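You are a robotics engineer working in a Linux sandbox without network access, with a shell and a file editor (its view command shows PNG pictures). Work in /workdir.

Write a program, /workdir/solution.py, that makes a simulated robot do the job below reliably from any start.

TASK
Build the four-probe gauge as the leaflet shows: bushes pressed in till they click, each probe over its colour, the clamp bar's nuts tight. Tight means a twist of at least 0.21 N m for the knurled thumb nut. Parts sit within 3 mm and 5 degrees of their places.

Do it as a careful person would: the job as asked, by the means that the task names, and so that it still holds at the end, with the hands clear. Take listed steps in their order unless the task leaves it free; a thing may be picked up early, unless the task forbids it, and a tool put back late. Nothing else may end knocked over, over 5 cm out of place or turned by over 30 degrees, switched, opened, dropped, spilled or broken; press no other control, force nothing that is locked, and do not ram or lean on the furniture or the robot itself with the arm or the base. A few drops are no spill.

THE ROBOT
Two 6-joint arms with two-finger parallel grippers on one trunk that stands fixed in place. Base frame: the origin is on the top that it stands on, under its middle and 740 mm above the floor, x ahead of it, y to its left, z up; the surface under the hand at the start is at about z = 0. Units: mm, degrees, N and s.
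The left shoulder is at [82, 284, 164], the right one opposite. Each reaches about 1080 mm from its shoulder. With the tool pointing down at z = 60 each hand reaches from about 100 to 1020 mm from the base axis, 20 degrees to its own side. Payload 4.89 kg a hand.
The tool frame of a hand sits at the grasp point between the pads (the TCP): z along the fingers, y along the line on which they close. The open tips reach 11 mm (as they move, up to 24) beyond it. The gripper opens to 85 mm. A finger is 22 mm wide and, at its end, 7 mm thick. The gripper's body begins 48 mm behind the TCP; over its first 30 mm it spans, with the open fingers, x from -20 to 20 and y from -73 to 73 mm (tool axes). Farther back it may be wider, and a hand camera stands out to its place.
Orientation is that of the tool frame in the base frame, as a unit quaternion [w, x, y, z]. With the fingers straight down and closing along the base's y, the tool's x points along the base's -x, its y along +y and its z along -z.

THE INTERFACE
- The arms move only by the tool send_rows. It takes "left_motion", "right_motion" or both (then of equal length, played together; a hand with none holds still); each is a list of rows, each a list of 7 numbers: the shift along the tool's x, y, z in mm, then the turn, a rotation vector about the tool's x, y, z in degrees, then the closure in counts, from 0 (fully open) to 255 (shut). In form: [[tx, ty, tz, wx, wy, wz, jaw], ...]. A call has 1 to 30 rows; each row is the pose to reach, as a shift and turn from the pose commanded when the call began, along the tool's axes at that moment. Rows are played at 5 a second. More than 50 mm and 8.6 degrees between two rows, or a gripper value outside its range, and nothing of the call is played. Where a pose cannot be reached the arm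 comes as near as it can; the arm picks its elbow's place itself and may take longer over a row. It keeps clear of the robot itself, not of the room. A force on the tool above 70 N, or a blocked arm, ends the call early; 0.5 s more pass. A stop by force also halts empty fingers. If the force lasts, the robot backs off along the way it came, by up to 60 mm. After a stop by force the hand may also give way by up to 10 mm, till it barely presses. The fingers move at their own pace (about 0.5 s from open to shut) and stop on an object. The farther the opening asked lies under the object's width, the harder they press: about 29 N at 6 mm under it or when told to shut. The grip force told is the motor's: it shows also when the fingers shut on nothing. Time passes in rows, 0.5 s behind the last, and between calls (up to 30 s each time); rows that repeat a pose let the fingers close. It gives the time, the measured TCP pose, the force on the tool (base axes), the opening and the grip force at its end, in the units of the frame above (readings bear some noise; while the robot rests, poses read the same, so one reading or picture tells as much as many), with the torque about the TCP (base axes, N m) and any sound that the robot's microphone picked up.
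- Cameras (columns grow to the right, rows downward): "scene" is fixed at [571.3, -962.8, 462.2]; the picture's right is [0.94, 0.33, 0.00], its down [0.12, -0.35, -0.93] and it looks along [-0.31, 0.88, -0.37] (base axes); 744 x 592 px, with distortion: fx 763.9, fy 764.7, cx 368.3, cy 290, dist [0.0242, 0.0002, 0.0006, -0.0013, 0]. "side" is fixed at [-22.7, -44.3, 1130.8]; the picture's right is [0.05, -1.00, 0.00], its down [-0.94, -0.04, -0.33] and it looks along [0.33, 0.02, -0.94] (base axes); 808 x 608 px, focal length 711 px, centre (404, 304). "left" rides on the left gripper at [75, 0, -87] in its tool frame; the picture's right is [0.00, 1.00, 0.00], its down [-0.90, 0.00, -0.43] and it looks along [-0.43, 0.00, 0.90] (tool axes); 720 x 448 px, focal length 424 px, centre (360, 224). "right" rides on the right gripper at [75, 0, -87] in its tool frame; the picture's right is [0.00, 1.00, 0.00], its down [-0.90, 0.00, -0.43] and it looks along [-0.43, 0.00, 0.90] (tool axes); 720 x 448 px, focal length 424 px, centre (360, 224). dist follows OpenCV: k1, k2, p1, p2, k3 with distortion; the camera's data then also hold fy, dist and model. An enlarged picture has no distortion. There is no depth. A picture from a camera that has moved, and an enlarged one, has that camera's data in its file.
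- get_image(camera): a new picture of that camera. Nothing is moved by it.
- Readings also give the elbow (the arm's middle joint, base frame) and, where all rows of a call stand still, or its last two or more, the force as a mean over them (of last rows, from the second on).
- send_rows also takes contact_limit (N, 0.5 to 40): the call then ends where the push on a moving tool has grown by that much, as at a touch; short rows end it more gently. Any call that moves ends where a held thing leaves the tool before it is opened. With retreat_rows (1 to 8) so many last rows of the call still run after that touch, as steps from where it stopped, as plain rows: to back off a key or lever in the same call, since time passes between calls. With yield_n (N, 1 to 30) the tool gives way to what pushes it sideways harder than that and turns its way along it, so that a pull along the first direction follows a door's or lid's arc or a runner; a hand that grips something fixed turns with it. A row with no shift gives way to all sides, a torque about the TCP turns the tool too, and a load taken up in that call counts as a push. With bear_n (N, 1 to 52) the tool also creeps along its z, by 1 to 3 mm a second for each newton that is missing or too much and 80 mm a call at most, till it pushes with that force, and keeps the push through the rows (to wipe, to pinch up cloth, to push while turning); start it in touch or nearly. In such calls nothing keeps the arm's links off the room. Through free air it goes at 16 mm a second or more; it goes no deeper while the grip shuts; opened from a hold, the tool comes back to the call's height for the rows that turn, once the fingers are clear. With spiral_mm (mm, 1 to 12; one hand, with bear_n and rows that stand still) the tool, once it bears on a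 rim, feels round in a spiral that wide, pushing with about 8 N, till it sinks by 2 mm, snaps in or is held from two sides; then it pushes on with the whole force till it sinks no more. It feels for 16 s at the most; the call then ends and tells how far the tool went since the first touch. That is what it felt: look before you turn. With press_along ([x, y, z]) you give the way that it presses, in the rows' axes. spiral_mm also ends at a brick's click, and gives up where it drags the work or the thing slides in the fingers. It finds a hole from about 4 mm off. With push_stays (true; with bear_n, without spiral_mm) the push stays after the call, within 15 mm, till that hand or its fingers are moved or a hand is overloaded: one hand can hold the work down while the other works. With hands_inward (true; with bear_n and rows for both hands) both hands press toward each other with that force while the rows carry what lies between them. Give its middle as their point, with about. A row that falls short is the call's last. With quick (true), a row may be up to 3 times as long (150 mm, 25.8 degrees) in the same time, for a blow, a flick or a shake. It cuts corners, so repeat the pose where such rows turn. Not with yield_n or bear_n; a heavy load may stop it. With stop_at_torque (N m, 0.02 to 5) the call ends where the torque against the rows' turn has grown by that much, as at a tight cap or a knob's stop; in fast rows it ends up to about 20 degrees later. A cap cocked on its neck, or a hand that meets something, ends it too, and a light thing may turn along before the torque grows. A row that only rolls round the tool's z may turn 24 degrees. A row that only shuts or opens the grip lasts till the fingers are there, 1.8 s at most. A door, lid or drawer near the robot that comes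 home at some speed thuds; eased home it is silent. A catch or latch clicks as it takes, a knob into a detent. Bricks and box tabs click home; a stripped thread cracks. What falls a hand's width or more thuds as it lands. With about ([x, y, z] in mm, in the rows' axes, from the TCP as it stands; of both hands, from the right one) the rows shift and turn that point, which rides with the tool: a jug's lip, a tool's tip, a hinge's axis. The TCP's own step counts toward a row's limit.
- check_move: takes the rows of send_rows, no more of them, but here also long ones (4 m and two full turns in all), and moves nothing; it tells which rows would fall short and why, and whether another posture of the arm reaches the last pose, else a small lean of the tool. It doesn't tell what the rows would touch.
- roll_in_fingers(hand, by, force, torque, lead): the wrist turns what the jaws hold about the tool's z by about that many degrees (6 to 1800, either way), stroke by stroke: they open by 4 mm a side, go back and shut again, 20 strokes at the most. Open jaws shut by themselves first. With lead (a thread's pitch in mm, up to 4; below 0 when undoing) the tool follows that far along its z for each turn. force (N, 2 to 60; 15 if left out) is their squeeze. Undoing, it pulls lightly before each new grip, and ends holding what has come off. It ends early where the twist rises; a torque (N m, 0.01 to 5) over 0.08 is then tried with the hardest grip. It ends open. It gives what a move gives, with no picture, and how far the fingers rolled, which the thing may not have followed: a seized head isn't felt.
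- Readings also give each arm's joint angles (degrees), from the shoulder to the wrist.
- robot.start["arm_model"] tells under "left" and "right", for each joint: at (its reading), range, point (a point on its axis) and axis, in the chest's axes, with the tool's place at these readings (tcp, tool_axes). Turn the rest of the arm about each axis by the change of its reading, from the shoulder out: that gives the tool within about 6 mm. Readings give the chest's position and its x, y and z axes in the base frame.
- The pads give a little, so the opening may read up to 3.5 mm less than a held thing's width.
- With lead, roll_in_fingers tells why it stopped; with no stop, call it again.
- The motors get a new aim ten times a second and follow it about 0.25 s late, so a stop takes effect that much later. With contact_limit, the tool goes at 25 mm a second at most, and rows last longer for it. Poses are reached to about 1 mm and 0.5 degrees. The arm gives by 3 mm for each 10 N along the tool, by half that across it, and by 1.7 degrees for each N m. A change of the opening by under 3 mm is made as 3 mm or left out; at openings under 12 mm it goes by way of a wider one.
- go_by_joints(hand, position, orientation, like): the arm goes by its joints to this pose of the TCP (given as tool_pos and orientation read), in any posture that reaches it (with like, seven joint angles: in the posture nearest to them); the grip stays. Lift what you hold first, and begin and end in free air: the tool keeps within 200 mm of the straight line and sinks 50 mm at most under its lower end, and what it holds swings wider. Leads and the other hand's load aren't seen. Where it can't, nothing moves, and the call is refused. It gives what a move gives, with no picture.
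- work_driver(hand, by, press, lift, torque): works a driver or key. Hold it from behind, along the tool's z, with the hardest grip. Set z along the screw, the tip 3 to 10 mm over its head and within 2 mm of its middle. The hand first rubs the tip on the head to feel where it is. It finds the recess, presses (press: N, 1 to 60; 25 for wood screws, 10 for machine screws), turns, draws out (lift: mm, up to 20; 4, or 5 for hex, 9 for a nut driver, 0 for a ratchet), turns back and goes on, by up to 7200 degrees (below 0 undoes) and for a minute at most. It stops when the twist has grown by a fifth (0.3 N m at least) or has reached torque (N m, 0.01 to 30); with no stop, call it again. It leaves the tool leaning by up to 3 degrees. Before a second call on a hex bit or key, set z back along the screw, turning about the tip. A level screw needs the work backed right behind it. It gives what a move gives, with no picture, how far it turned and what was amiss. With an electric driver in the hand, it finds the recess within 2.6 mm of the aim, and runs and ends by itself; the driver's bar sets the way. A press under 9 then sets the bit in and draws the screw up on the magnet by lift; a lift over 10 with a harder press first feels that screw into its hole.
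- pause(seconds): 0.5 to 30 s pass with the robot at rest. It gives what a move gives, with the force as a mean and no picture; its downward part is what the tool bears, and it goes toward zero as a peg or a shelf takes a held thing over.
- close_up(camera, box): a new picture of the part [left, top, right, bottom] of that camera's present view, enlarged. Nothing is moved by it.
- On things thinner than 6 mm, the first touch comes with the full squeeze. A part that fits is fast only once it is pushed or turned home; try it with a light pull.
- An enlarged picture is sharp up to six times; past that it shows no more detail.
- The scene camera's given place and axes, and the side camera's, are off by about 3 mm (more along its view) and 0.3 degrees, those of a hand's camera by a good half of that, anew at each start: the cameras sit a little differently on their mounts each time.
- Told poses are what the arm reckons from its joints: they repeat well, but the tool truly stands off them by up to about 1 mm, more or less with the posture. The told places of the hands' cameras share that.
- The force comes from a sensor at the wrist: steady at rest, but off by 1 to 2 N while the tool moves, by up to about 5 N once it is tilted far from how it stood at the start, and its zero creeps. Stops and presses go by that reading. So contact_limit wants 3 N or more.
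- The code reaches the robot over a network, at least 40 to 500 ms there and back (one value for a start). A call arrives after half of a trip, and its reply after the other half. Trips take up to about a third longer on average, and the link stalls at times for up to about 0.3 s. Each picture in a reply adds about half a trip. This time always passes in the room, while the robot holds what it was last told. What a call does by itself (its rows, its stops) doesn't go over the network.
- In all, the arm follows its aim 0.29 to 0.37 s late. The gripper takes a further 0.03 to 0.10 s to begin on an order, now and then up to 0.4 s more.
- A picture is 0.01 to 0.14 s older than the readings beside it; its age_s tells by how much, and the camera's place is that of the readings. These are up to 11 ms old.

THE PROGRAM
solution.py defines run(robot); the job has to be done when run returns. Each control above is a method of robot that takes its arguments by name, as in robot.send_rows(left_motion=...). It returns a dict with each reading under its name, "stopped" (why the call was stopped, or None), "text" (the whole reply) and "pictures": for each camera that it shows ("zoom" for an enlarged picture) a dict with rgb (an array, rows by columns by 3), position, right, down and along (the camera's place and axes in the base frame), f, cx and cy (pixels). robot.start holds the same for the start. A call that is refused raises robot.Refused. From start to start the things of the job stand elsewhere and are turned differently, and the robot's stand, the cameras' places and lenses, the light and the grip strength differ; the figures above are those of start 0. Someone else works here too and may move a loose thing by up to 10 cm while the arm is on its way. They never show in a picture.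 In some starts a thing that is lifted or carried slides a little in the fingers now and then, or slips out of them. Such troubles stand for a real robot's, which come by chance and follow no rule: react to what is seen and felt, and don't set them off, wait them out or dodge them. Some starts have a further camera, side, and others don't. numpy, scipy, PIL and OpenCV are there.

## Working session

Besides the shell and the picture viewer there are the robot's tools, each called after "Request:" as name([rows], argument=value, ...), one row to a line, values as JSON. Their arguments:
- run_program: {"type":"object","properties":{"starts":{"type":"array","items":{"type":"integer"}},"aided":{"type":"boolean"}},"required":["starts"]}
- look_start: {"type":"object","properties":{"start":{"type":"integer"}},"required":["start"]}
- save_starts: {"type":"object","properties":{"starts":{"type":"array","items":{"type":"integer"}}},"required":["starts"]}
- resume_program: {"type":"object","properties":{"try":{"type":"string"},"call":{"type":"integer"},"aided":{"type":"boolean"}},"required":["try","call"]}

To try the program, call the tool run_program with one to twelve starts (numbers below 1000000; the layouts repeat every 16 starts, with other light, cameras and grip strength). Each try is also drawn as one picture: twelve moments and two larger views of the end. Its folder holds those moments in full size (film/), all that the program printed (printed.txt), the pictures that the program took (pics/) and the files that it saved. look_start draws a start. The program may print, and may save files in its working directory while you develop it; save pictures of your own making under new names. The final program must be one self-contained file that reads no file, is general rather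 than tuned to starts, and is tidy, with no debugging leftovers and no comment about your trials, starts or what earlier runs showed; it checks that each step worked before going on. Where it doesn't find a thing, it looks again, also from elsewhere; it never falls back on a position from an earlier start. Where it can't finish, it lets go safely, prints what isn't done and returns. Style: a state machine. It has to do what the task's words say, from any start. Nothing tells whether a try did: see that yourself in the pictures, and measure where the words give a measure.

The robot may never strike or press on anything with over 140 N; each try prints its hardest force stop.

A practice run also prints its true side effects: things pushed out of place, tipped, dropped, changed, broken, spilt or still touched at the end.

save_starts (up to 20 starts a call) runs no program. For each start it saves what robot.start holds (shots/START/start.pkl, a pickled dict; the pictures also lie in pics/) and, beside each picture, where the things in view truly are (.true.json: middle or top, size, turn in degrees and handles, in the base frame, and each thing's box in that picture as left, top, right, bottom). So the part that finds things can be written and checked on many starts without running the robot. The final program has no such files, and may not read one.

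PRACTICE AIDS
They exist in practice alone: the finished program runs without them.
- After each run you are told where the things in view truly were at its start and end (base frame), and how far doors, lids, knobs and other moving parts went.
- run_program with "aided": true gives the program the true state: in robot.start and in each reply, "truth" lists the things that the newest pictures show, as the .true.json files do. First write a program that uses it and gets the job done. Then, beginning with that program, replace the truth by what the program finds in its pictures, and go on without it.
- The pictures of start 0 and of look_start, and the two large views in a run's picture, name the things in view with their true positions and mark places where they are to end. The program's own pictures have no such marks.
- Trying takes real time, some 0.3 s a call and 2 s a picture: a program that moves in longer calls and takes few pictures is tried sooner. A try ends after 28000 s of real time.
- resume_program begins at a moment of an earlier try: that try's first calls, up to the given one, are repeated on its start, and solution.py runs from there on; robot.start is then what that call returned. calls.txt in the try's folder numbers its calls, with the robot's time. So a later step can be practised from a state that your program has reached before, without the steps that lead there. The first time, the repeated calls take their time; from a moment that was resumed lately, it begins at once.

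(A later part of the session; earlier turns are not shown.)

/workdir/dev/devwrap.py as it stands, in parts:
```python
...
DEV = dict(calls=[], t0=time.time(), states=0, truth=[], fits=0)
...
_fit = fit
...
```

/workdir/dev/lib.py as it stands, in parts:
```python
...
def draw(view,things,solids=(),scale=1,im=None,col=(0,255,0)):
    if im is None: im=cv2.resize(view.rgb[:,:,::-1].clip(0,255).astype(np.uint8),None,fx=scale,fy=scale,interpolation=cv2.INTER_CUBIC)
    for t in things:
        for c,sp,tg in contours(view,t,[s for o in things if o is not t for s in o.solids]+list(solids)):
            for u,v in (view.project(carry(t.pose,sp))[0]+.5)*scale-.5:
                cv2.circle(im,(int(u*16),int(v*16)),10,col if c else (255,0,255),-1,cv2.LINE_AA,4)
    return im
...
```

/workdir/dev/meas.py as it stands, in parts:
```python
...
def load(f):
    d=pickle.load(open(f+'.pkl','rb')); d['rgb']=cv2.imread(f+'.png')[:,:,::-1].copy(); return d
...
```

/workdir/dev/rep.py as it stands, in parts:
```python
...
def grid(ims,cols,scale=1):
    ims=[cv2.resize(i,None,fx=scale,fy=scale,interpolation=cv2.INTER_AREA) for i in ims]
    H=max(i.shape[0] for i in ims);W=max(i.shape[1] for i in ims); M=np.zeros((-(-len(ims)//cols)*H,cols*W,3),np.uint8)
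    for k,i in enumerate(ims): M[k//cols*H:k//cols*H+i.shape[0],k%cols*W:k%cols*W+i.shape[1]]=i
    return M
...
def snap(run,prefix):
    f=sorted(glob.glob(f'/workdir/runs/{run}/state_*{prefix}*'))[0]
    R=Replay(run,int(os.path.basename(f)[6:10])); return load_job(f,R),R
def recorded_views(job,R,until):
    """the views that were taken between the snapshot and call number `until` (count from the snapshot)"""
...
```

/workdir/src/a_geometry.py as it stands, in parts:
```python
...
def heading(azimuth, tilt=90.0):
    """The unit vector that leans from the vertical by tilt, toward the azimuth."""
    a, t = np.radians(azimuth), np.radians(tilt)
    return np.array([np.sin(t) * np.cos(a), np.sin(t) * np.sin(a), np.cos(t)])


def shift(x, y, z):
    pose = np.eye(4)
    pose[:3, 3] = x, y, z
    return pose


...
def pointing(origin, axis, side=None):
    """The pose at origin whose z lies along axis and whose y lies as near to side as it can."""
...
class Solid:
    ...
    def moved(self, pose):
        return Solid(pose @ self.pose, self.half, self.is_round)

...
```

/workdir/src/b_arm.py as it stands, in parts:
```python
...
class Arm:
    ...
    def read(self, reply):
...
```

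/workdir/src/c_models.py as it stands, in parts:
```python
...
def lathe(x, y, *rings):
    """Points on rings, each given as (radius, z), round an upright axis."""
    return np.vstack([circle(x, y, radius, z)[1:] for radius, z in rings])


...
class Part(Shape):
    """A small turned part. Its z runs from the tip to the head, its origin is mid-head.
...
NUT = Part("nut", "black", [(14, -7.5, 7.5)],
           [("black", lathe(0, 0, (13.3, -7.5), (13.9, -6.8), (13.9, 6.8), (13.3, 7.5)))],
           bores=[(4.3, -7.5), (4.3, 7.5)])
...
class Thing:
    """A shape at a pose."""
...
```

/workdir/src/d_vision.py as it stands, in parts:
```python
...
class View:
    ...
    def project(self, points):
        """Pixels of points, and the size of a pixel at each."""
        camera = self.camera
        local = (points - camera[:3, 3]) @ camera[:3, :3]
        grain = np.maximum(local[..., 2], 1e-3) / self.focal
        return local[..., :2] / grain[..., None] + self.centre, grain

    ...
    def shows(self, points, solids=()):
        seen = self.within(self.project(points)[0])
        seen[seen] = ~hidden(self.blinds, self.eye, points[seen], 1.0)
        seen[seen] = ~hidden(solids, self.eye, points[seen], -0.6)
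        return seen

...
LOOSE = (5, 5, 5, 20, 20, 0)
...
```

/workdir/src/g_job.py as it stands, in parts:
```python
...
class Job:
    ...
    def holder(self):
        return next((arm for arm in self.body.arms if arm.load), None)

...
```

```bash
cd /workdir; awk '/STATE examine clamp/{p=1} p' runs/013_start2/log.txt | grep -v "fit refit" | cut -c1-200 | head -70
```

```text
[ 327   667s] STATE examine clamp bar at +0 mm
[ 333   680s] STATE pick clamp bar at +0 mm
[ 333   680s]       grasp 0.1s right cost 0.1 direct True w 50.0 open 63.0 tilt 0 lean 0 camside True at [ 0.12 -0.   36.62] tcp [ 365.79 -371.16   55.95]
[ 336   686s]       fit pick q 0.88 moved [0.1 0.3 1.2] 0.4deg clamp bar [ 366.  -370.8   20.6] tilt 0 (err [0.  0.3 0.6] true tilt 0)
[ 338   690s]     send_rows right {'contact_limit': 6} [365.8, -370.3, 56.5] F [0.5, -0.3, 1.5] gap 63.1 0.0  
[ 340   696s]     send_rows right {'contact_limit': 25} [366.5, -371.0, 96.1] F [0.2, -0.3, -1.0] gap 50.0 24.1  
[ 341   699s] STATE insert clamp bar at +0 mm
[ 345   709s]       load [-0.25 -0.08 35.96] axis [ 0.01 -0.01 -1.  ] lean 0.5 [0.85, 0.16, 0.08] clamp bar [253.  -75.6 157.9] tilt 0 (err [-0.1 -0.6  0.9] true tilt 0)
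[ 348   713s]       load [-0.23  0.06 36.03] axis [ 0. -0. -1.] lean 0.3 [0.86, 0.15, 0.07] clamp bar [252.2 -74.9 144.7] tilt 0 (err [0.1 0.1 0.7] true tilt 0)
[ 350   718s]     send_rows right {'contact_limit': 7} [252.3, -74.5, 160.5] F [0.1, -0.4, -0.1] gap 50.0 24.5  
[ 351   720s]     send_rows right {'contact_limit': 9} [252.5, -74.2, 148.9] F [-0.1, -0.8, 2.2] gap 50.0 24.3  
[ 354   724s] STATE confirm clamp bar at +0 mm
[ 356   726s]       fit sits q 0.75 moved [0.  0.7 0.1] 0.4deg clamp bar [252.7 -74.  112.6] tilt 0 (err [-0.3 -0.1  0.6] true tilt 0)
[ 356   726s] STATE choose clamp bar at +0 mm
[ 356   726s] STATE examine nut at -102 mm
[ 362   737s]       part 0.75 nut [ 263.2 -399.    14.6] tilt 1 (err [ 0.2  1.  -1.4] true tilt 0)
[ 362   737s] STATE pick nut at -102 mm
[ 362   738s]       grasp 0.7s right cost 1.8 direct True w 28.0 open 41.0 tilt 10 lean 11 camside False at [-8.   0.  18.5] tcp [ 258.73 -400.25   34.18]
[ 366   746s]       fit pick q 0.65 moved [ 0.4  0.1 -0.1] 0.9deg nut [ 263.7 -398.9   14.4] tilt 1 (err [ 0.7  1.1 -1.6] true tilt 0)
[ 368   750s]     send_rows right {'contact_limit': 6} [258.5, -400.1, 34.2] F [0.6, -0.8, 1.5] gap 40.7 0.0  
[ 370   754s]     send_rows right {'contact_limit': 25} [258.7, -400.2, 74.5] F [0.8, -1.2, 0.4] gap 27.6 24.1  
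[ 371   756s] STATE insert nut at -102 mm
[ 374   761s]       load [-10.4    0.13  19.54] axis [ 0.22  0.01 -0.98] lean 12.6 [0.62, 0.66, 0.13, 0.51, 0.23, 0.42, 0.65, 0.61, 0.57] nut [ 268.  -174.5  165.2] tilt 2 (err [ 2.   1.5 -1.8] true t
[ 377   764s]       load [-11.41   0.14  20.59] axis [ 0.24  0.01 -0.97] lean 13.7 [0.68, 0.71, 0.16, 0.54, 0.71, 0.43, 0.68, 0.7, 0.66] nut [ 268.7 -174.9  150.6] tilt 1 (err [ 2.7  1.1 -3.4] true ti
[ 379   768s]     send_rows right {'contact_limit': 7} [262.0, -177.2, 160.9] F [0.8, -0.9, 1.8] gap 27.6 24.0 STOP stopped in row 11 (right hand): the force on the tool changed by as much as was aske
[ 380   770s]     send_rows right {} [262.0, -177.2, 160.8] F [1.2, -1.0, 1.3] gap 34.9 0.1  HEARD thud, thud
[ 381   772s]     send_rows right {} [262.0, -177.4, 180.4] F [1.1, -1.4, 0.5] gap 34.9 0.1  HEARD thud
[ 382   773s] STATE confirm nut at +102 mm
[ 384   774s]       fit sits q 0.17 moved [-0.1  0.4  1.2] 1.0deg nut [ 267.3 -174.9  138.9] tilt 1 (err [-132.7  105.1  122.9] true tilt 0)
[ 388   780s]       fit sits q 0.15 moved [-0.2  0.2  0.2] 2.1deg nut [ 267.5 -175.1  138.2] tilt 2 (err [-132.5  104.9  122.2] true tilt 0)
[ 388   780s] TROUBLE the nut at +102 mm is not in its place
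[ 388   780s] STATE recover nut at +102 mm
[ 388   780s] STATE survey nut at +102 mm
[ 413   807s] STATE list_parts nut at +102 mm
[ 413   807s]       part 0.80 nut [ 399.9 -279.8   14.8] tilt 1 (err [-0.1  0.2 -1.2] true tilt 0)
[ 413   808s]       part 0.28 nut [117.4 375.   14. ] tilt 87 (err [-282.6  655.    -2. ] true tilt 0)
[ 413   808s] STATE choose nut at +102 mm
[ 413   808s] STATE examine nut at -102 mm
[ 420   820s]       part 0.78 nut [ 400.5 -280.    15.1] tilt 1 (err [ 0.5  0.  -0.9] true tilt 0)
[ 420   820s] STATE pick nut at -102 mm
[ 420   822s]       grasp 1.9s right cost 0.8 direct True w 28.0 open 41.0 tilt 1 lean 0 camside False at [-0.   0.  16.5] tcp [ 400.41 -279.8    31.58]
[ 423   828s]       fit pick q 0.62 moved [-0.1  0.5 -0. ] 0.6deg nut [ 400.4 -279.5   15.1] tilt 1 (err [ 0.4  0.5 -0.9] true tilt 0)
[ 425   831s]     send_rows right {'contact_limit': 6} [400.3, -279.4, 31.4] F [0.1, -0.7, 1.8] gap 41.2 0.1  
[ 427   835s]     send_rows right {'contact_limit': 25} [399.6, -279.4, 71.1] F [-0.3, -0.4, 0.4] gap 26.7 18.2  
[ 428   837s] STATE insert nut at -102 mm
[ 431   841s]       load [-2.21  0.26 18.69] axis [ 0.04 -0.01 -1.  ] lean 2.4 [0.63, 0.69, 0.12, 0.47, 0.08, 0.66, 0.64, 0.6, 0.58] nut [ 266.7 -173.2  164.4] tilt 3 (err [ 0.7  2.8 -2.6] true tilt 0
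[ 434   845s]       load [-3.5   0.23 20.17] axis [ 0.06 -0.01 -1.  ] lean 3.5 [0.68, 0.73, 0.12, 0.56, 0.73, 0.7, 0.72, 0.65, 0.61] nut [ 267.7 -174.1  153.2] tilt 1 (err [ 0.7  3.9 -3.8] true tilt 2
[ 436   849s]     send_rows right {'contact_limit': 7} [266.3, -177.9, 158.1] F [0.3, -0.6, 1.1] gap 26.7 18.0  
[ 437   850s]     send_rows right {} [266.3, -177.9, 158.1] F [0.3, -0.6, 1.5] gap 35.1 0.2  HEARD thud
[ 439   852s] STATE confirm nut at +102 mm
[ 441   854s]       fit sits q 0.06 moved [-0.4  0.7  1.7] 0.4deg nut [ 266.8 -174.5  141.3] tilt 0 (err [ 22.8 114.5 125.3] true tilt 180)
[ 445   859s]       fit sits q 0.06 moved [-0.3  0.6  1.6] 0.5deg nut [ 267.  -174.3  140.7] tilt 1 (err [ 23.  114.7 124.7] true tilt 180)
[ 445   859s] TROUBLE the nut at +102 mm is not in its place
[ 445   859s] STATE recover nut at +102 mm
[ 445   859s] STATE survey nut at +102 mm
[ 470   886s] STATE list_parts nut at +102 mm
[ 470   886s]       part 0.65 nut [ 243.2 -288.8   13.9] tilt 3 (err [-0.8  0.2 -2.1] true tilt 180)
[ 470   887s]       part 0.30 nut [478.7 -95.   75.8] tilt 86 (err [234.7 194.   59.8] true tilt 180)
[ 470   887s] STATE choose nut at +102 mm
[ 470   887s] STATE examine nut at -102 mm
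[ 477   901s]       part 0.63 nut [ 244.1 -289.3   12.6] tilt 2 (err [ 0.1 -0.3 -3.4] true tilt 180)
[ 477   901s] STATE pick nut at -102 mm
[ 477   902s]       grasp 0.7s right cost 2.4 direct True w 28.0 open 41.0 tilt 10 lean 12 camside True at [ 8.   0.  20.5] tcp [ 240.78 -286.55   34.17]
[ 481   910s]       fit pick q 0.49 moved [ 0.1 -0.1 -0.4] 0.7deg nut [ 244.2 -289.4   12.2] tilt 3 (err [ 0.2 -0.4 -3.8] true tilt 180)
[ 483   913s]     send_rows right {'contact_limit': 6} [241.4, -286.6, 33.9] F [0.4, -1.1, 1.0] gap 40.7 0.0  
[ 485   917s]     send_rows right {'contact_limit': 25} [240.9, -286.5, 73.5] F [0.7, -0.4, -0.5] gap 27.2 24.8  
[ 486   919s] STATE insert nut at -102 mm
[ 489   923s]       load [ 4.58  0.29 20.89] axis [-0.13 -0.   -0.99] lean 7.7 [0.36, 0.66, 0.17, 0.54, 0.19, 0.32, 0.34, 0.54, 0.52] nut [ 262.9 -173.6  166.3] tilt 5 (err [-2.1  1.4 -2.7] true tilt 
[ 492   926s]       load [ 4.97  0.33 20.24] axis [-0.12 -0.   -0.99] lean 7.0 [0.63, 0.19, 0.38, 0.17, 0.35, 0.3, 0.62, 0.44, 0.64] nut [ 269.1 -175.8  166. ] tilt 1 (err [-1.9  0.2 -2. ] true tilt 1
[ 495   929s]       load [ 5.    0.31 20.14] axis [-0.12  0.   -0.99] lean 6.9 [0.59, 0.19, 0.37, 0.18, 0.35, 0.29, 0.58, 0.59, 0.55] nut [ 268.5 -175.5  154.9] tilt 0 (err [-2.5  0.5 -2.1] true tilt 
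```

```bash
cd /workdir; export OMP_NUM_THREADS=1 OPENBLAS_NUM_THREADS=1
cat > dev/u2.py <<'P'
exec(open('/workdir/dev/rep.py').read())
ims=[]
for run,pre in (('013_start2','0428_insert'),('013_start2','0371_insert')):
    job,R=snap(run,pre); arm=job.holder(); load=arm.load
    vs=recorded_views(job,R,6); v=vs[-1]; print(load.at,[(t['name'],t) for t in DEV['truth'] if 'nut' in t['name']][:1], v.size, v.focal)
    ims.append(draw(v,[load.moved(v.tool)]))
job,R=snap('013_start2','0413_examine'); vs=recorded_views(job,R,7)
th=Thing(NUT,shift(400,-280,15.5))
for v in vs[:2]:
    im=draw(v,[th],scale=3); c=(v.project(th.at)[0]*3).astype(int); ims.append(im[max(c[1]-224,0):c[1]+224,max(c[0]-360,0):c[0]+360])
cv2.imwrite('v/a.png',grid(ims,2,1))
P
python3 dev/u2.py
```

```text
[-0.1   0.   17.14] [('knurled thumb nut', {'name': 'knurled thumb nut', 'centre': [267.0, -178.0, 157.0], 'size': [28.0, 28.0, 15.0], 'yaw': 53.0, 'tilt': 2, 'foot_top_z': [149.0, 166.0]})] [720 448] 1061.5
[-8.67  0.   18.71] [('knurled thumb nut', {'name': 'knurled thumb nut', 'centre': [400.0, -280.0, 16.0], 'size': [28.0, 28.0, 15.0], 'yaw': 8.0, 'tilt': 0, 'foot_top_z': [8.0, 23.0]})] [720 448] 1098.3
```

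View /workdir/v/a.png

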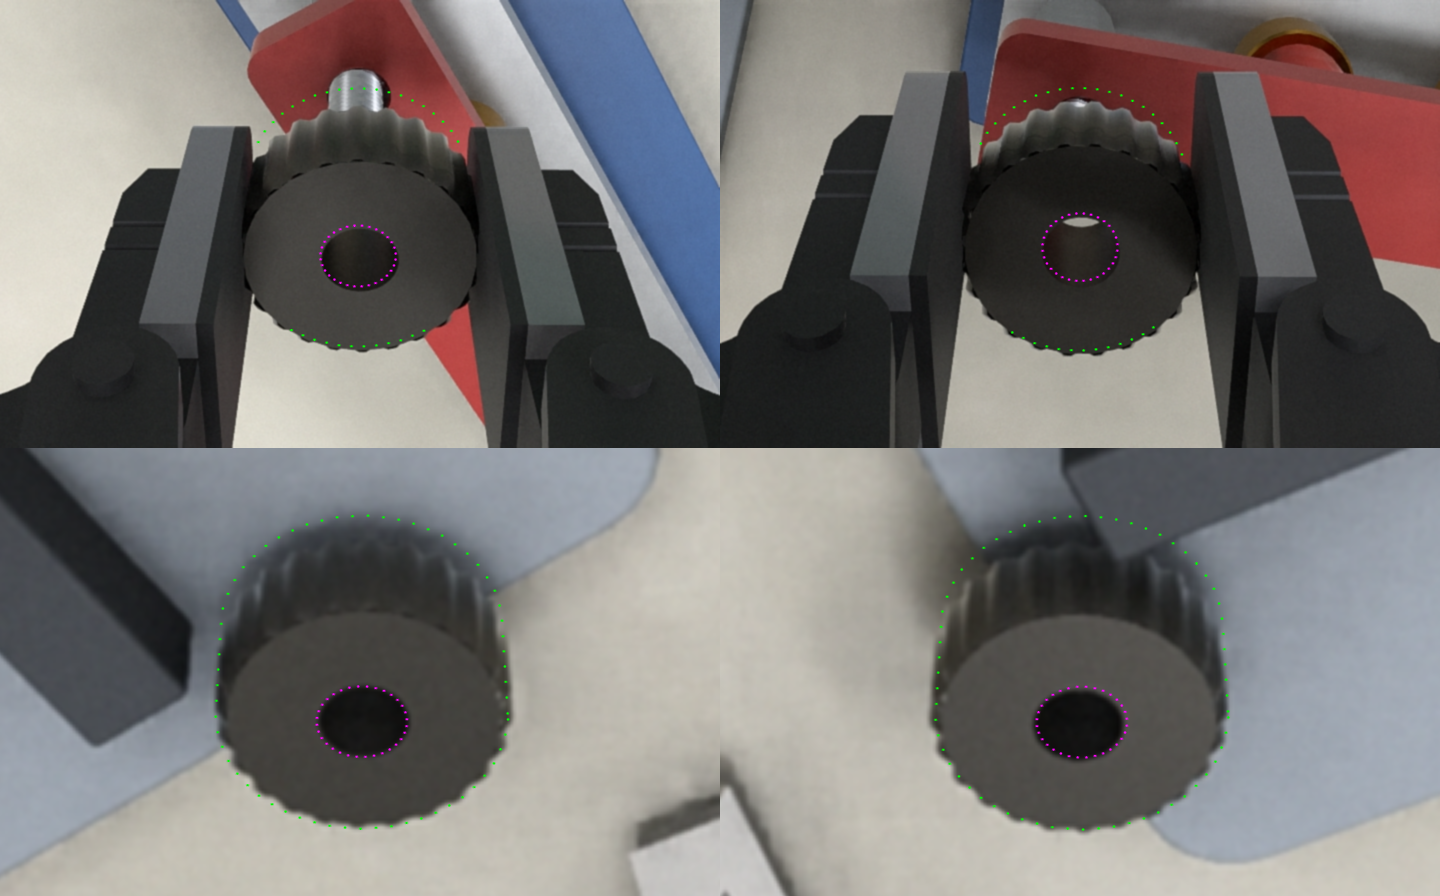

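```bash
cd /workdir; export OMP_NUM_THREADS=1 OPENBLAS_NUM_THREADS=1
cat > dev/u3.py <<'P'
exec(open('/workdir/dev/rep.py').read())
import json
for s in range(16):
    seen={}
    for f in glob.glob(f'shots/{s}/pics/*.true.json'):
        d=json.load(open(f)); d=d if isinstance(d,list) else d.get('things',d.get('truth'))
        for t in d:
            if 'nut' in t['name']: seen[tuple(t['centre'])]=(t['tilt'],t['foot_top_z'])
    print(s,seen)
P
python3 dev/u3.py; grep -n "STATE\|TROUBLE" runs/013_start4/log.txt | tail -32 | cut -c1-100 | tr '\n' ' '; grep "nut \[" runs/013_start4/log.txt | tail -22 | cut -c1-200
```

```text
0 {(274.0, -445.0, 16.0): (0, [8.0, 23.0]), (245.0, -269.0, 16.0): (0, [8.0, 23.0])}
1 {(231.0, -303.0, 12.0): (44, [-3.0, 28.0]), (409.0, -424.0, 12.0): (43, [-7.0, 31.0])}
2 {(400.0, -280.0, 16.0): (0, [8.0, 23.0]), (263.0, -400.0, 16.0): (0, [8.0, 23.0])}
3 {(264.0, -260.0, 16.0): (0, [8.0, 23.0]), (270.0, -332.0, 16.0): (0, [8.0, 23.0])}
4 {(170.0, -278.0, 12.0): (42, [-5.0, 29.0]), (347.0, -380.0, 16.0): (0, [8.0, 23.0])}
5 {(358.0, -333.0, 12.0): (42, [-6.0, 29.0]), (207.0, -333.0, 16.0): (0, [8.0, 23.0])}
6 {(322.0, -212.0, 16.0): (0, [8.0, 23.0]), (268.0, -246.0, 9.0): (13, [-2.0, 21.0])}
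7 {(320.0, -327.0, 16.0): (0, [8.0, 23.0]), (286.0, -493.0, 12.0): (41, [-7.0, 30.0])}
8 {(340.0, -425.0, 16.0): (0, [8.0, 23.0]), (340.0, -191.0, 16.0): (0, [8.0, 23.0])}
9 {(285.0, -271.0, 16.0): (0, [8.0, 23.0]), (301.0, -439.0, 16.0): (0, [8.0, 23.0])}
10 {(282.0, -442.0, 16.0): (0, [8.0, 23.0]), (409.0, -275.0, 11.0): (31, [-4.0, 26.0])}
11 {(289.0, -401.0, 16.0): (0, [8.0, 23.0]), (260.0, -482.0, 16.0): (0, [8.0, 23.0])}
12 {(213.0, -235.0, 16.0): (0, [8.0, 23.0]), (272.0, -332.0, 16.0): (0, [8.0, 23.0])}
13 {(231.0, -252.0, 16.0): (0, [8.0, 23.0]), (316.0, -429.0, 16.0): (0, [8.0, 23.0])}
14 {(254.0, -253.0, 16.0): (0, [8.0, 23.0]), (403.0, -446.0, 11.0): (38, [-7.0, 29.0])}
15 {(402.0, -335.0, 16.0): (0, [8.0, 23.0]), (397.0, -419.0, 13.0): (48, [-6.0, 32.0])}
312:[ 539  1049s] STATE examine clamp bar at +0 mm 314:[ 544  1059s] STATE pick clamp bar at +0 mm 319:[ 552  1074s] STATE insert clamp bar at +0 mm 326:[ 564  1094s] STATE confirm clamp bar at +0 mm 329:[ 566  1095s] STATE choose clamp bar at +0 mm 330:[ 566  1095s] STATE examine nut at -102 mm 333:[ 572  1106s] STATE pick nut at -102 mm 338:[ 581  1127s] STATE insert nut at -102 mm 345:[ 592  1143s] STATE confirm nut at +102 mm 350:[ 598  1150s] TROUBLE the nut at +102 mm is not in its place 351:[ 598  1150s] STATE recover nut at +102 mm 352:[ 598  1150s] STATE survey nut at +102 mm 357:[ 623  1178s] STATE list_parts nut at +102 mm 361:[ 623  1180s] STATE choose nut at +102 mm 362:[ 623  1180s] STATE examine nut at -102 mm 364:[ 630  1195s] STATE pick nut at -102 mm 367:[ 633  1203s] TROUBLE the nut is not where it was 368:[ 633  1203s] STATE recover nut at -102 mm 370:[ 634  1206s] STATE survey nut at -102 mm 375:[ 659  1234s] STATE list_parts nut at -102 mm 379:[ 659  1236s] STATE choose nut at -102 mm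 380:[ 659  1236s] STATE examine nut at -102 mm 382:[ 666  1249s] STATE pick nut at -102 mm 385:[ 670  1259s] TROUBLE the nut is not where it was 386:[ 670  1259s] STATE recover nut at -102 mm 388:[ 671  1261s] STATE survey nut at -102 mm 393:[ 696  1287s] STATE list_parts nut at -102 mm 396:[ 696  1289s] STATE choose nut at -102 mm 397:[ 696  1289s] STATE examine nut at -102 mm 399:[ 703  1304s] STATE pick nut at -102 mm 402:[ 706  1310s] TROUBLE the nut is not where it was 403:[ 706  1310s] STATE recover nut at -102 mm [ 497   965s]       part 0.73 nut [ 346.7 -380.3   14.5] tilt 3 (err [-0.3 -0.3 -1.5] true tilt 0)
[ 497   966s]       part 0.73 nut [ 169.2 -278.    11.8] tilt 44 (err [-0.8  0.  -0.2] true tilt 42)
[ 572  1106s]       part 0.84 nut [ 347.1 -380.3   14.1] tilt 2 (err [ 0.1 -0.3 -1.9] true tilt 0)
[ 576  1117s]       fit pick q 0.61 moved [0.5 0.4 0. ] 1.1deg nut [ 347.7 -379.9   14.1] tilt 1 (err [ 0.7  0.1 -1.9] true tilt 0)
[ 584  1132s]       load [-1.79 -0.18 18.94] axis [ 0.03  0.01 -1.  ] lean 1.5 [0.62, 0.55, 0.09, 0.42, 0.25, 0.57, 0.6, 0.63, 0.58] nut [ 307.1 -128.3  165.2] tilt 1 (err [ 1.1  1.7 -2.8] true tilt 1
[ 587  1135s]       load [-2.88 -0.23 20.18] axis [ 0.04  0.01 -1.  ] lean 2.6 [0.6, 0.55, 0.1, 0.45, 0.56, 0.61, 0.64, 0.58, 0.6] nut [ 306.7 -129.4  150.2] tilt 1 (err [ 1.7  1.6 -3.8] true tilt 1)
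[ 594  1145s]       fit sits q 0.11 moved [-0.4 -0.5 -1.9] 0.5deg nut [ 305.2 -130.8  134.4] tilt 0 (err [123.2  67.2 120.4] true tilt 90)
[ 598  1150s]       fit sits q 0.11 moved [-0.3 -0.9 -1.9] 0.8deg nut [ 304.6 -130.4  134.7] tilt 1 (err [122.6  67.6 120.7] true tilt 90)
[ 623  1179s]       part 0.67 nut [ 167.8 -277.9   13. ] tilt 56 (err [-2.2  0.1  1. ] true tilt 42)
[ 623  1180s]       part 0.50 nut [ 184.5 -196.7    7.1] tilt 9 (err [ 2.5  1.3 -6.9] true tilt 90)
[ 623  1180s]       part 0.34 nut [ 299.  -112.2   93.8] tilt 61 (err [117.   85.8  79.8] true tilt 90)
[ 630  1195s]       part 0.62 nut [ 181.  -198.2    6.3] tilt 3 (err [-1.  -0.2 -7.7] true tilt 90)
[ 633  1203s]       fit pick q 0.25 moved [-0.9 -1.2  0.3] 0.6deg nut [ 180.1 -199.3    6.7] tilt 3 (err [-1.9 -1.3 -7.3] true tilt 90)
[ 659  1235s]       part 0.66 nut [ 167.7 -277.7   12.5] tilt 55 (err [-2.3  0.3  0.5] true tilt 42)
[ 659  1235s]       part 0.48 nut [ 183.2 -197.6    5.2] tilt 9 (err [ 1.2  0.4 -8.8] true tilt 90)
[ 659  1236s]       part 0.31 nut [ 296.3 -111.4   95.9] tilt 12 (err [114.3  86.6  81.9] true tilt 90)
[ 666  1249s]       part 0.59 nut [ 179.9 -197.5    7.1] tilt 1 (err [-2.1  0.5 -6.9] true tilt 90)
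[ 670  1259s]       fit pick q 0.19 moved [1.  0.3 0.2] 0.2deg nut [ 180.8 -197.2    7.3] tilt 1 (err [-1.2  0.8 -6.7] true tilt 90)
[ 696  1288s]       part 0.68 nut [ 167.6 -278.    13.2] tilt 56 (err [-2.4  0.   1.2] true tilt 42)
[ 696  1289s]       part 0.51 nut [ 182.7 -198.5   10. ] tilt 26 (err [ 0.7 -0.5 -4. ] true tilt 90)
[ 703  1304s]       part 0.58 nut [ 181.3 -197.3    8.3] tilt 17 (err [-0.7  0.7 -5.7] true tilt 90)
[ 706  1310s]       fit pick q 0.25 moved [-0.4  0.  -0. ] 0.1deg nut [ 180.9 -197.3    8.3] tilt 17 (err [-1.1  0.7 -5.7] true tilt 90)
```

```bash
cd /workdir; export OMP_NUM_THREADS=1 OPENBLAS_NUM_THREADS=1
cat > dev/u2.py <<'P'
exec(open('/workdir/dev/rep.py').read())
ims=[]
for pre,n in (('0623_examine',7),('0659_examine',7)):
  job,R=snap('013_start4',pre); vs=recorded_views(job,R,n)
  for v in vs:
    im=draw(v,[],scale=2); c=(v.project(np.array([182,-198,14.]))[0]*2).astype(int); ims.append(im[max(c[1]-160,0):c[1]+160,max(c[0]-200,0):c[0]+200])
job,R=snap('013_start4','list_parts')
vs=sorted([v for v in job.views if v.shows(np.array([[170,-278,12.]]))[0]],key=lambda v:v.project(np.array([170,-278,12.]))[1])
for v in vs[:6]:
    im=draw(v,[],scale=6); c=(v.project(np.array([170,-278,12.]))[0]*6).astype(int); ims.append(im[max(c[1]-160,0):c[1]+160,max(c[0]-200,0):c[0]+200])
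cv2.imwrite('v/a.png',grid([(255*(i/255)**0.7).astype(np.uint8) for i in ims],4,1))
P
python3 dev/u2.py; ls v | head -50
```

```text
a.png
b.png
c.png
m.png
m0.png
m1.png
s0.png
s1.png
s10.png
s11.png
s12.png
s13.png
s14.png
s15.png
s2.png
s3.png
s4.png
s5.png
s6.png
s7.png
s8.png
s9.png
side
```

View /workdir/v/a.png

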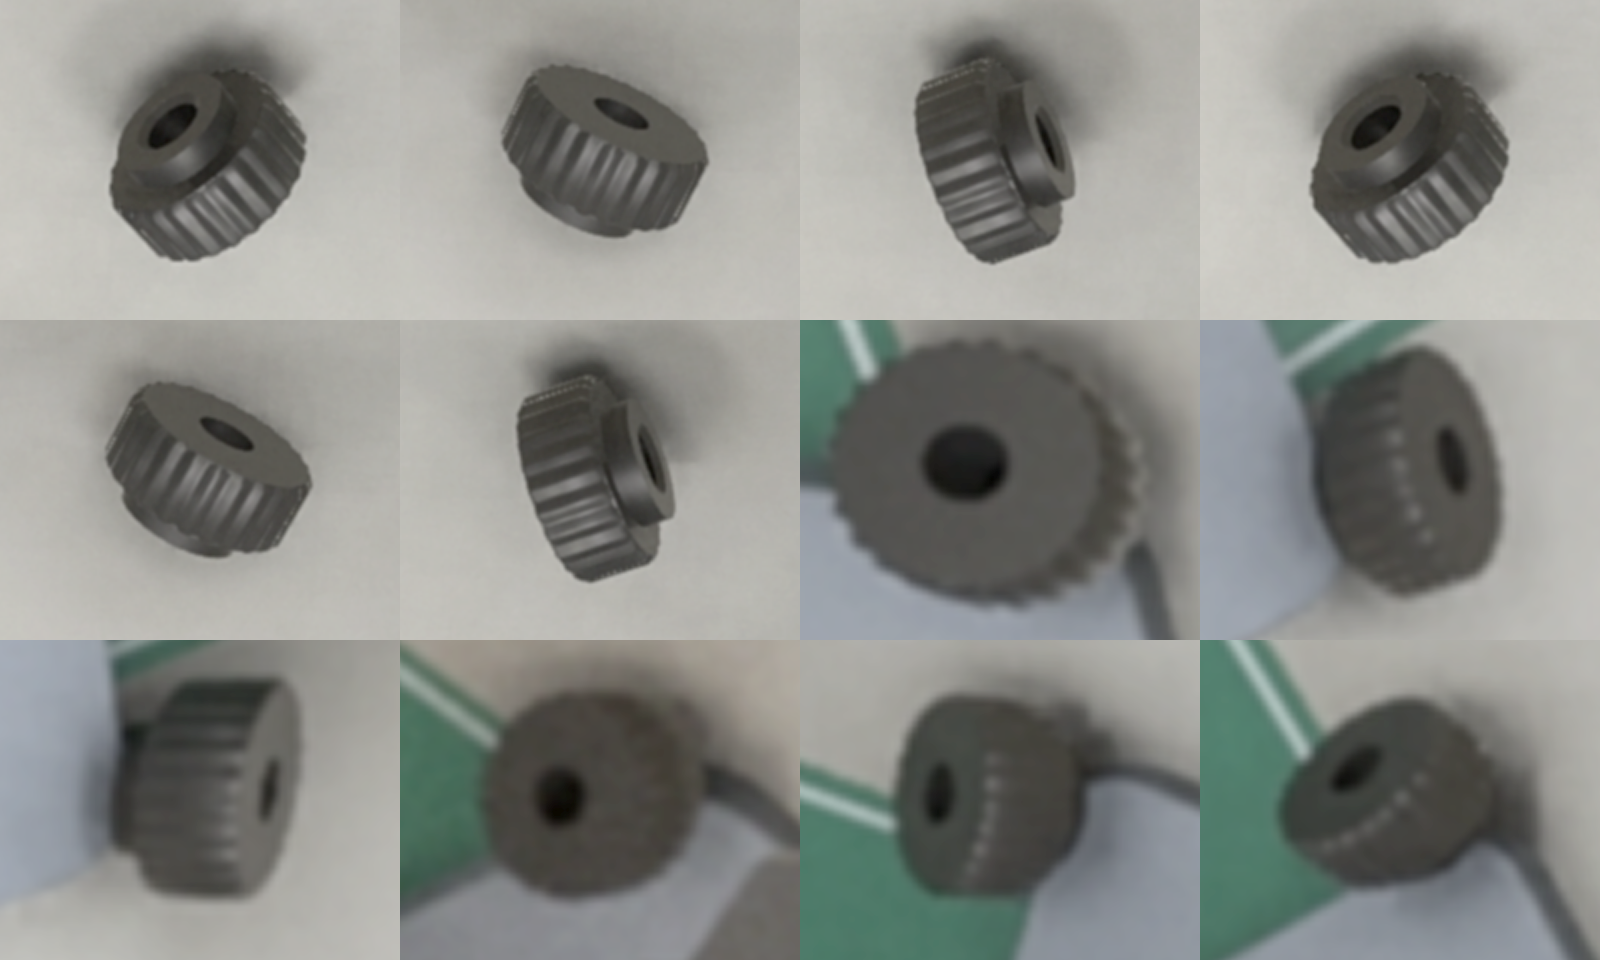

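```bash
cd /workdir; export OMP_NUM_THREADS=1 OPENBLAS_NUM_THREADS=1
cat > dev/u2.py <<'P'
exec(open('/workdir/dev/rep.py').read())
vs=[]
for pre,n in (('0623_examine',7),('0659_examine',7)):
  job,R=snap('013_start4',pre); vs+=recorded_views(job,R,n)
def mk(t,rc,r=13.9,ch=.6,bore=4.3):
    h=t/2
    return Part("nut","black",[(14,-h,h),(rc,h-15,-h)],[("black",lathe(0,0,(r-ch,-h),(r,-h+ch),(r,h-ch),(r-ch,h))),("black",lathe(0,0,(rc,h-15),(rc,-h)))],bores=[(bore,h-15),(bore,h)])
best=None
for az in range(0,360,20):
    th=Thing(mk(11,8.5),pointing(np.array([182,-198,14.])+2*heading(az),heading(az))); q=_fit(th,vs,[],LOOSE,(5,2.5,1.2),.5)
    if not best or q>best[0]: best=(q,th)
q,th=best; print(q,th.at,th.axis)
def resid(sh):
    t=Thing(sh,th.pose); q=_fit(t,vs,[],LOOSE,(2,1.2,.8),.5); return q,t
for t in (10,10.5,11,11.5):
    print(t,[round(resid(mk(t,rc))[0],3) for rc in (7.5,8,8.5,9,9.5)])
print([round(resid(mk(10.5,8.5,r))[0],3) for r in (13.5,13.7,13.9,14.1)],[round(resid(mk(10.5,8.5,13.9,.6,b))[0],3) for b in (4,4.15,4.3,4.5)])
ims=[]
for args in ((10,8.5),(11,8.5)):
  q,t=resid(mk(*args))
  for v in vs[:3]:
    im=draw(v,[t],scale=3); c=(v.project(t.at)[0]*3).astype(int); ims.append(im[max(c[1]-200,0):c[1]+200,max(c[0]-220,0):c[0]+220])
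cv2.imwrite('v/a.png',grid([(255*(i/255)**0.7).astype(np.uint8) for i in ims],3,1))
P
python3 dev/u2.py
```

```text
0.7070487048744459 [ 180.15 -197.41   13.23] [-0.97  0.26 -0.01]
10 [np.float64(0.582), np.float64(0.61), np.float64(0.634), np.float64(0.652), np.float64(0.651)]
10.5 [np.float64(0.62), np.float64(0.658), np.float64(0.683), np.float64(0.699), np.float64(0.711)]
11 [np.float64(0.641), np.float64(0.661), np.float64(0.7), np.float64(0.728), np.float64(0.727)]
11.5 [np.float64(0.632), np.float64(0.675), np.float64(0.68), np.float64(0.74), np.float64(0.757)]
[np.float64(0.657), np.float64(0.663), np.float64(0.683), np.float64(0.659)] [np.float64(0.669), np.float64(0.682), np.float64(0.683), np.float64(0.691)]
```

View /workdir/v/a.png

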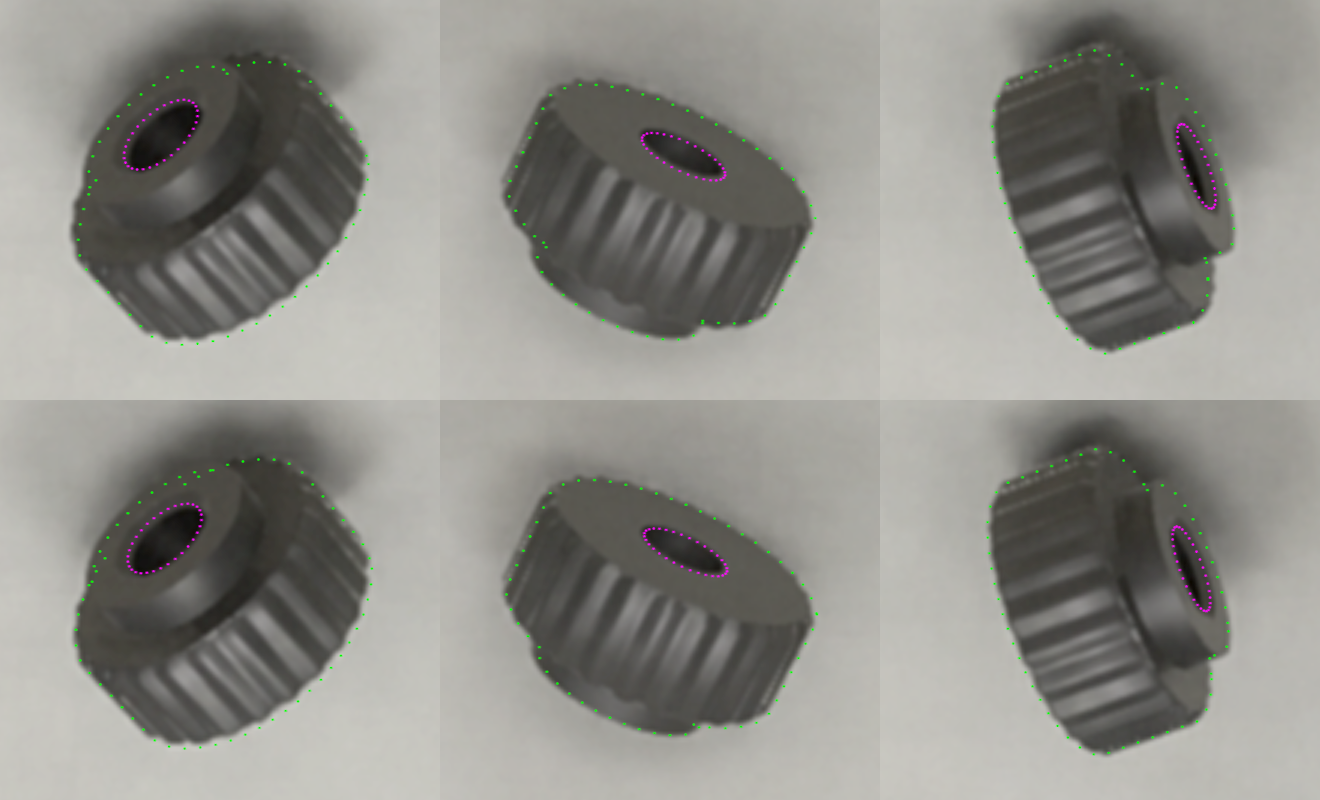

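```bash
cd /workdir; grep -v "fit refit\|contact_limit': 25\|STATE choose\|STATE survey\|STATE recover" runs/013_start3/log.txt | awk '/TROUBLE/{n++} n<2' | cut -c1-190 | tail -42
```

```text
[ 111   230s]       load [ 0.89  0.27 15.75] axis [-0.01 -0.01 -1.  ] lean 1.0 [0.73, 0.14, 0.17, 0.68, 0.71, 0.47, 0.73, 0.69, 0.69] bush [295.7 -38.2 103.9] tilt 1 (err [0.6 0.9 0.9] true 
[ 113   236s]     send_rows left {'contact_limit': 7} [296.4, -39.4, 99.6] F [0.0, 0.5, 0.4] gap 21.2 22.5  
[ 116   239s] STATE confirm bush at -20 mm
[ 118   240s]       fit sits q 0.79 moved [ 0.1 -0.4 -1.2] 0.7deg bush [296.1 -39.2  77.8] tilt 1 (err [ 1.2 -0.2 -0.2] true tilt 0)
[ 118   240s] STATE press bush at -20 mm
[ 121   248s]     send_rows left {'contact_limit': 34.0} [296.5, -39.3, 105.0] F [0.6, -0.3, 1.8] gap 0.0 30.4 STOP stopped in row 24 (left hand): the force on the tool changed by as much as
[ 123   251s] STATE examine bush at -60 mm
[ 129   263s]       part 0.79 bush [240.9  85.8  28.9] tilt 1 (err [ 1.  -0.3 -0.1] true tilt 0)
[ 129   263s] STATE pick bush at -60 mm
[ 129   266s]       grasp 3.0s left cost 0.2 direct True w 22.0 open 35.0 tilt 1 lean 1 camside False at [ 2.    0.   16.89] tcp [240.13  83.95  45.75]
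[ 133   274s]       fit pick q 0.64 moved [ 0.1 -0.4  0.3] 0.2deg bush [241.   85.4  29.2] tilt 1 (err [ 1.  -0.8  0.2] true tilt 0)
[ 135   277s]     send_rows left {'contact_limit': 6} [240.4, 83.9, 46.0] F [0.4, 0.3, 0.8] gap 35.2 0.1  
[ 138   283s] STATE insert bush at -60 mm
[ 141   287s]       load [ 1.54  0.2  16.65] axis [-0. -0. -1.] lean 0.3 [0.76, 0.08, 0.02, 0.78, 0.73, 0.49, 0.78, 0.78, 0.71] bush [332.9 -53.1 179. ] tilt 1 (err [0.9 0.1 1. ] true tilt 1
[ 144   290s]       load [ 1.54  0.22 16.63] axis [-0. -0. -1.] lean 0.3 [0.76, 0.13, 0.01, 0.78, 0.78, 0.49, 0.78, 0.78, 0.74] bush [333.  -53.3 178.7] tilt 0 (err [ 0.1 -0.2  0.7] true til
[ 147   294s]       load [ 1.58  0.22 16.56] axis [-0.01 -0.   -1.  ] lean 0.7 [0.69, 0.13, 0.06, 0.71, 0.67, 0.52, 0.74, 0.72, 0.67] bush [333.5 -52.4 103.4] tilt 1 (err [ 0.5 -0.3  0.4] tr
[ 149   299s]     send_rows left {'contact_limit': 7} [332.7, -53.1, 100.0] F [0.3, 0.4, 0.1] gap 22.0 29.7  
[ 150   300s]     send_rows left {'contact_limit': 9} [332.6, -53.1, 98.8] F [0.4, 0.5, 0.1] gap 22.0 30.0  
[ 153   304s] STATE confirm bush at +20 mm
[ 155   305s]       fit sits q 0.76 moved [-0.3 -0.  -0.2] 0.1deg bush [333.7 -52.2  78.6] tilt 0 (err [ 0.7 -0.2  0.6] true tilt 0)
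[ 155   305s] STATE press bush at +20 mm
[ 158   313s]     send_rows left {'contact_limit': 34.0} [334.4, -52.2, 105.0] F [0.5, -0.3, 1.9] gap 0.0 30.6 STOP stopped in row 24 (left hand): the force on the tool changed by as much as
[ 160   316s] STATE examine bush at -60 mm
[ 166   325s]       part 0.54 bush [343.    5.    9.6] tilt 98 (err [ 3.1 -0.2  0.6] true tilt 75)
[ 166   325s] STATE pick bush at -60 mm
[ 166   328s]       grasp 3.1s left cost 8.6 direct False w 25.0 open 38.0 tilt 12 lean 90 camside True at [ 8.   -8.   21.72] tcp [338.98  17.12  30.46]
[ 169   335s]       fit pick q 0.29 moved [-1.2  0.9  0.2] 1.1deg bush [341.8   5.9   9.8] tilt 97 (err [1.9 0.6 0.8] true tilt 75)
[ 169   335s] TROUBLE the bush is not where it was
[ 195   365s] STATE list_parts bush at -60 mm
[ 195   367s]       part 0.72 bush [339.5   6.   11.8] tilt 77 (err [-0.2  1.2 -0. ] true tilt 75)
[ 195   368s]       part 0.79 bush [371.3 -64.9  78.3] tilt 1 (err [0.4 0.1 1.3] true tilt 0)
[ 195   370s]       part 0.69 blue probe [335.3 213.2  73.7] tilt 2 (err [1.1 1.9 0.7] true tilt 0)
[ 195   372s]       part 0.73 green probe [285.  150.8  19. ] tilt 88 (err [-1.6  1.2  3.3] true tilt 84)
[ 195   376s]       part 0.78 yellow probe [333.6 260.8  80.3] tilt 1 (err [1.3 0.4 1.3] true tilt 0)
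[ 195   378s]       part 0.71 red probe [263.3 304.4  12.1] tilt 83 (err [ 1.  -1.5  2.4] true tilt 83)
[ 195   380s]       part 0.27 red probe [ 489.5 -222.    74.7] tilt 112 (err [ 251.2 -543.2   76. ] true tilt 83)
[ 195   380s]       part 0.76 nut [ 269.8 -332.9   19.6] tilt 12 (err [-0.2 -0.9  3.6] true tilt 0)
[ 195   381s]       part 0.83 nut [ 264.  -259.9   17.4] tilt 1 (err [0.  0.1 1.4] true tilt 0)
[ 195   381s] STATE examine bush at -60 mm
[ 201   398s]       part 0.71 bush [371.4 -65.7  78.8] tilt 1 (err [ 0.5 -0.8  1.8] true tilt 0)
[ 201   399s] STATE pick bush at -60 mm
[ 201   410s]       grasp 11.3s None
```

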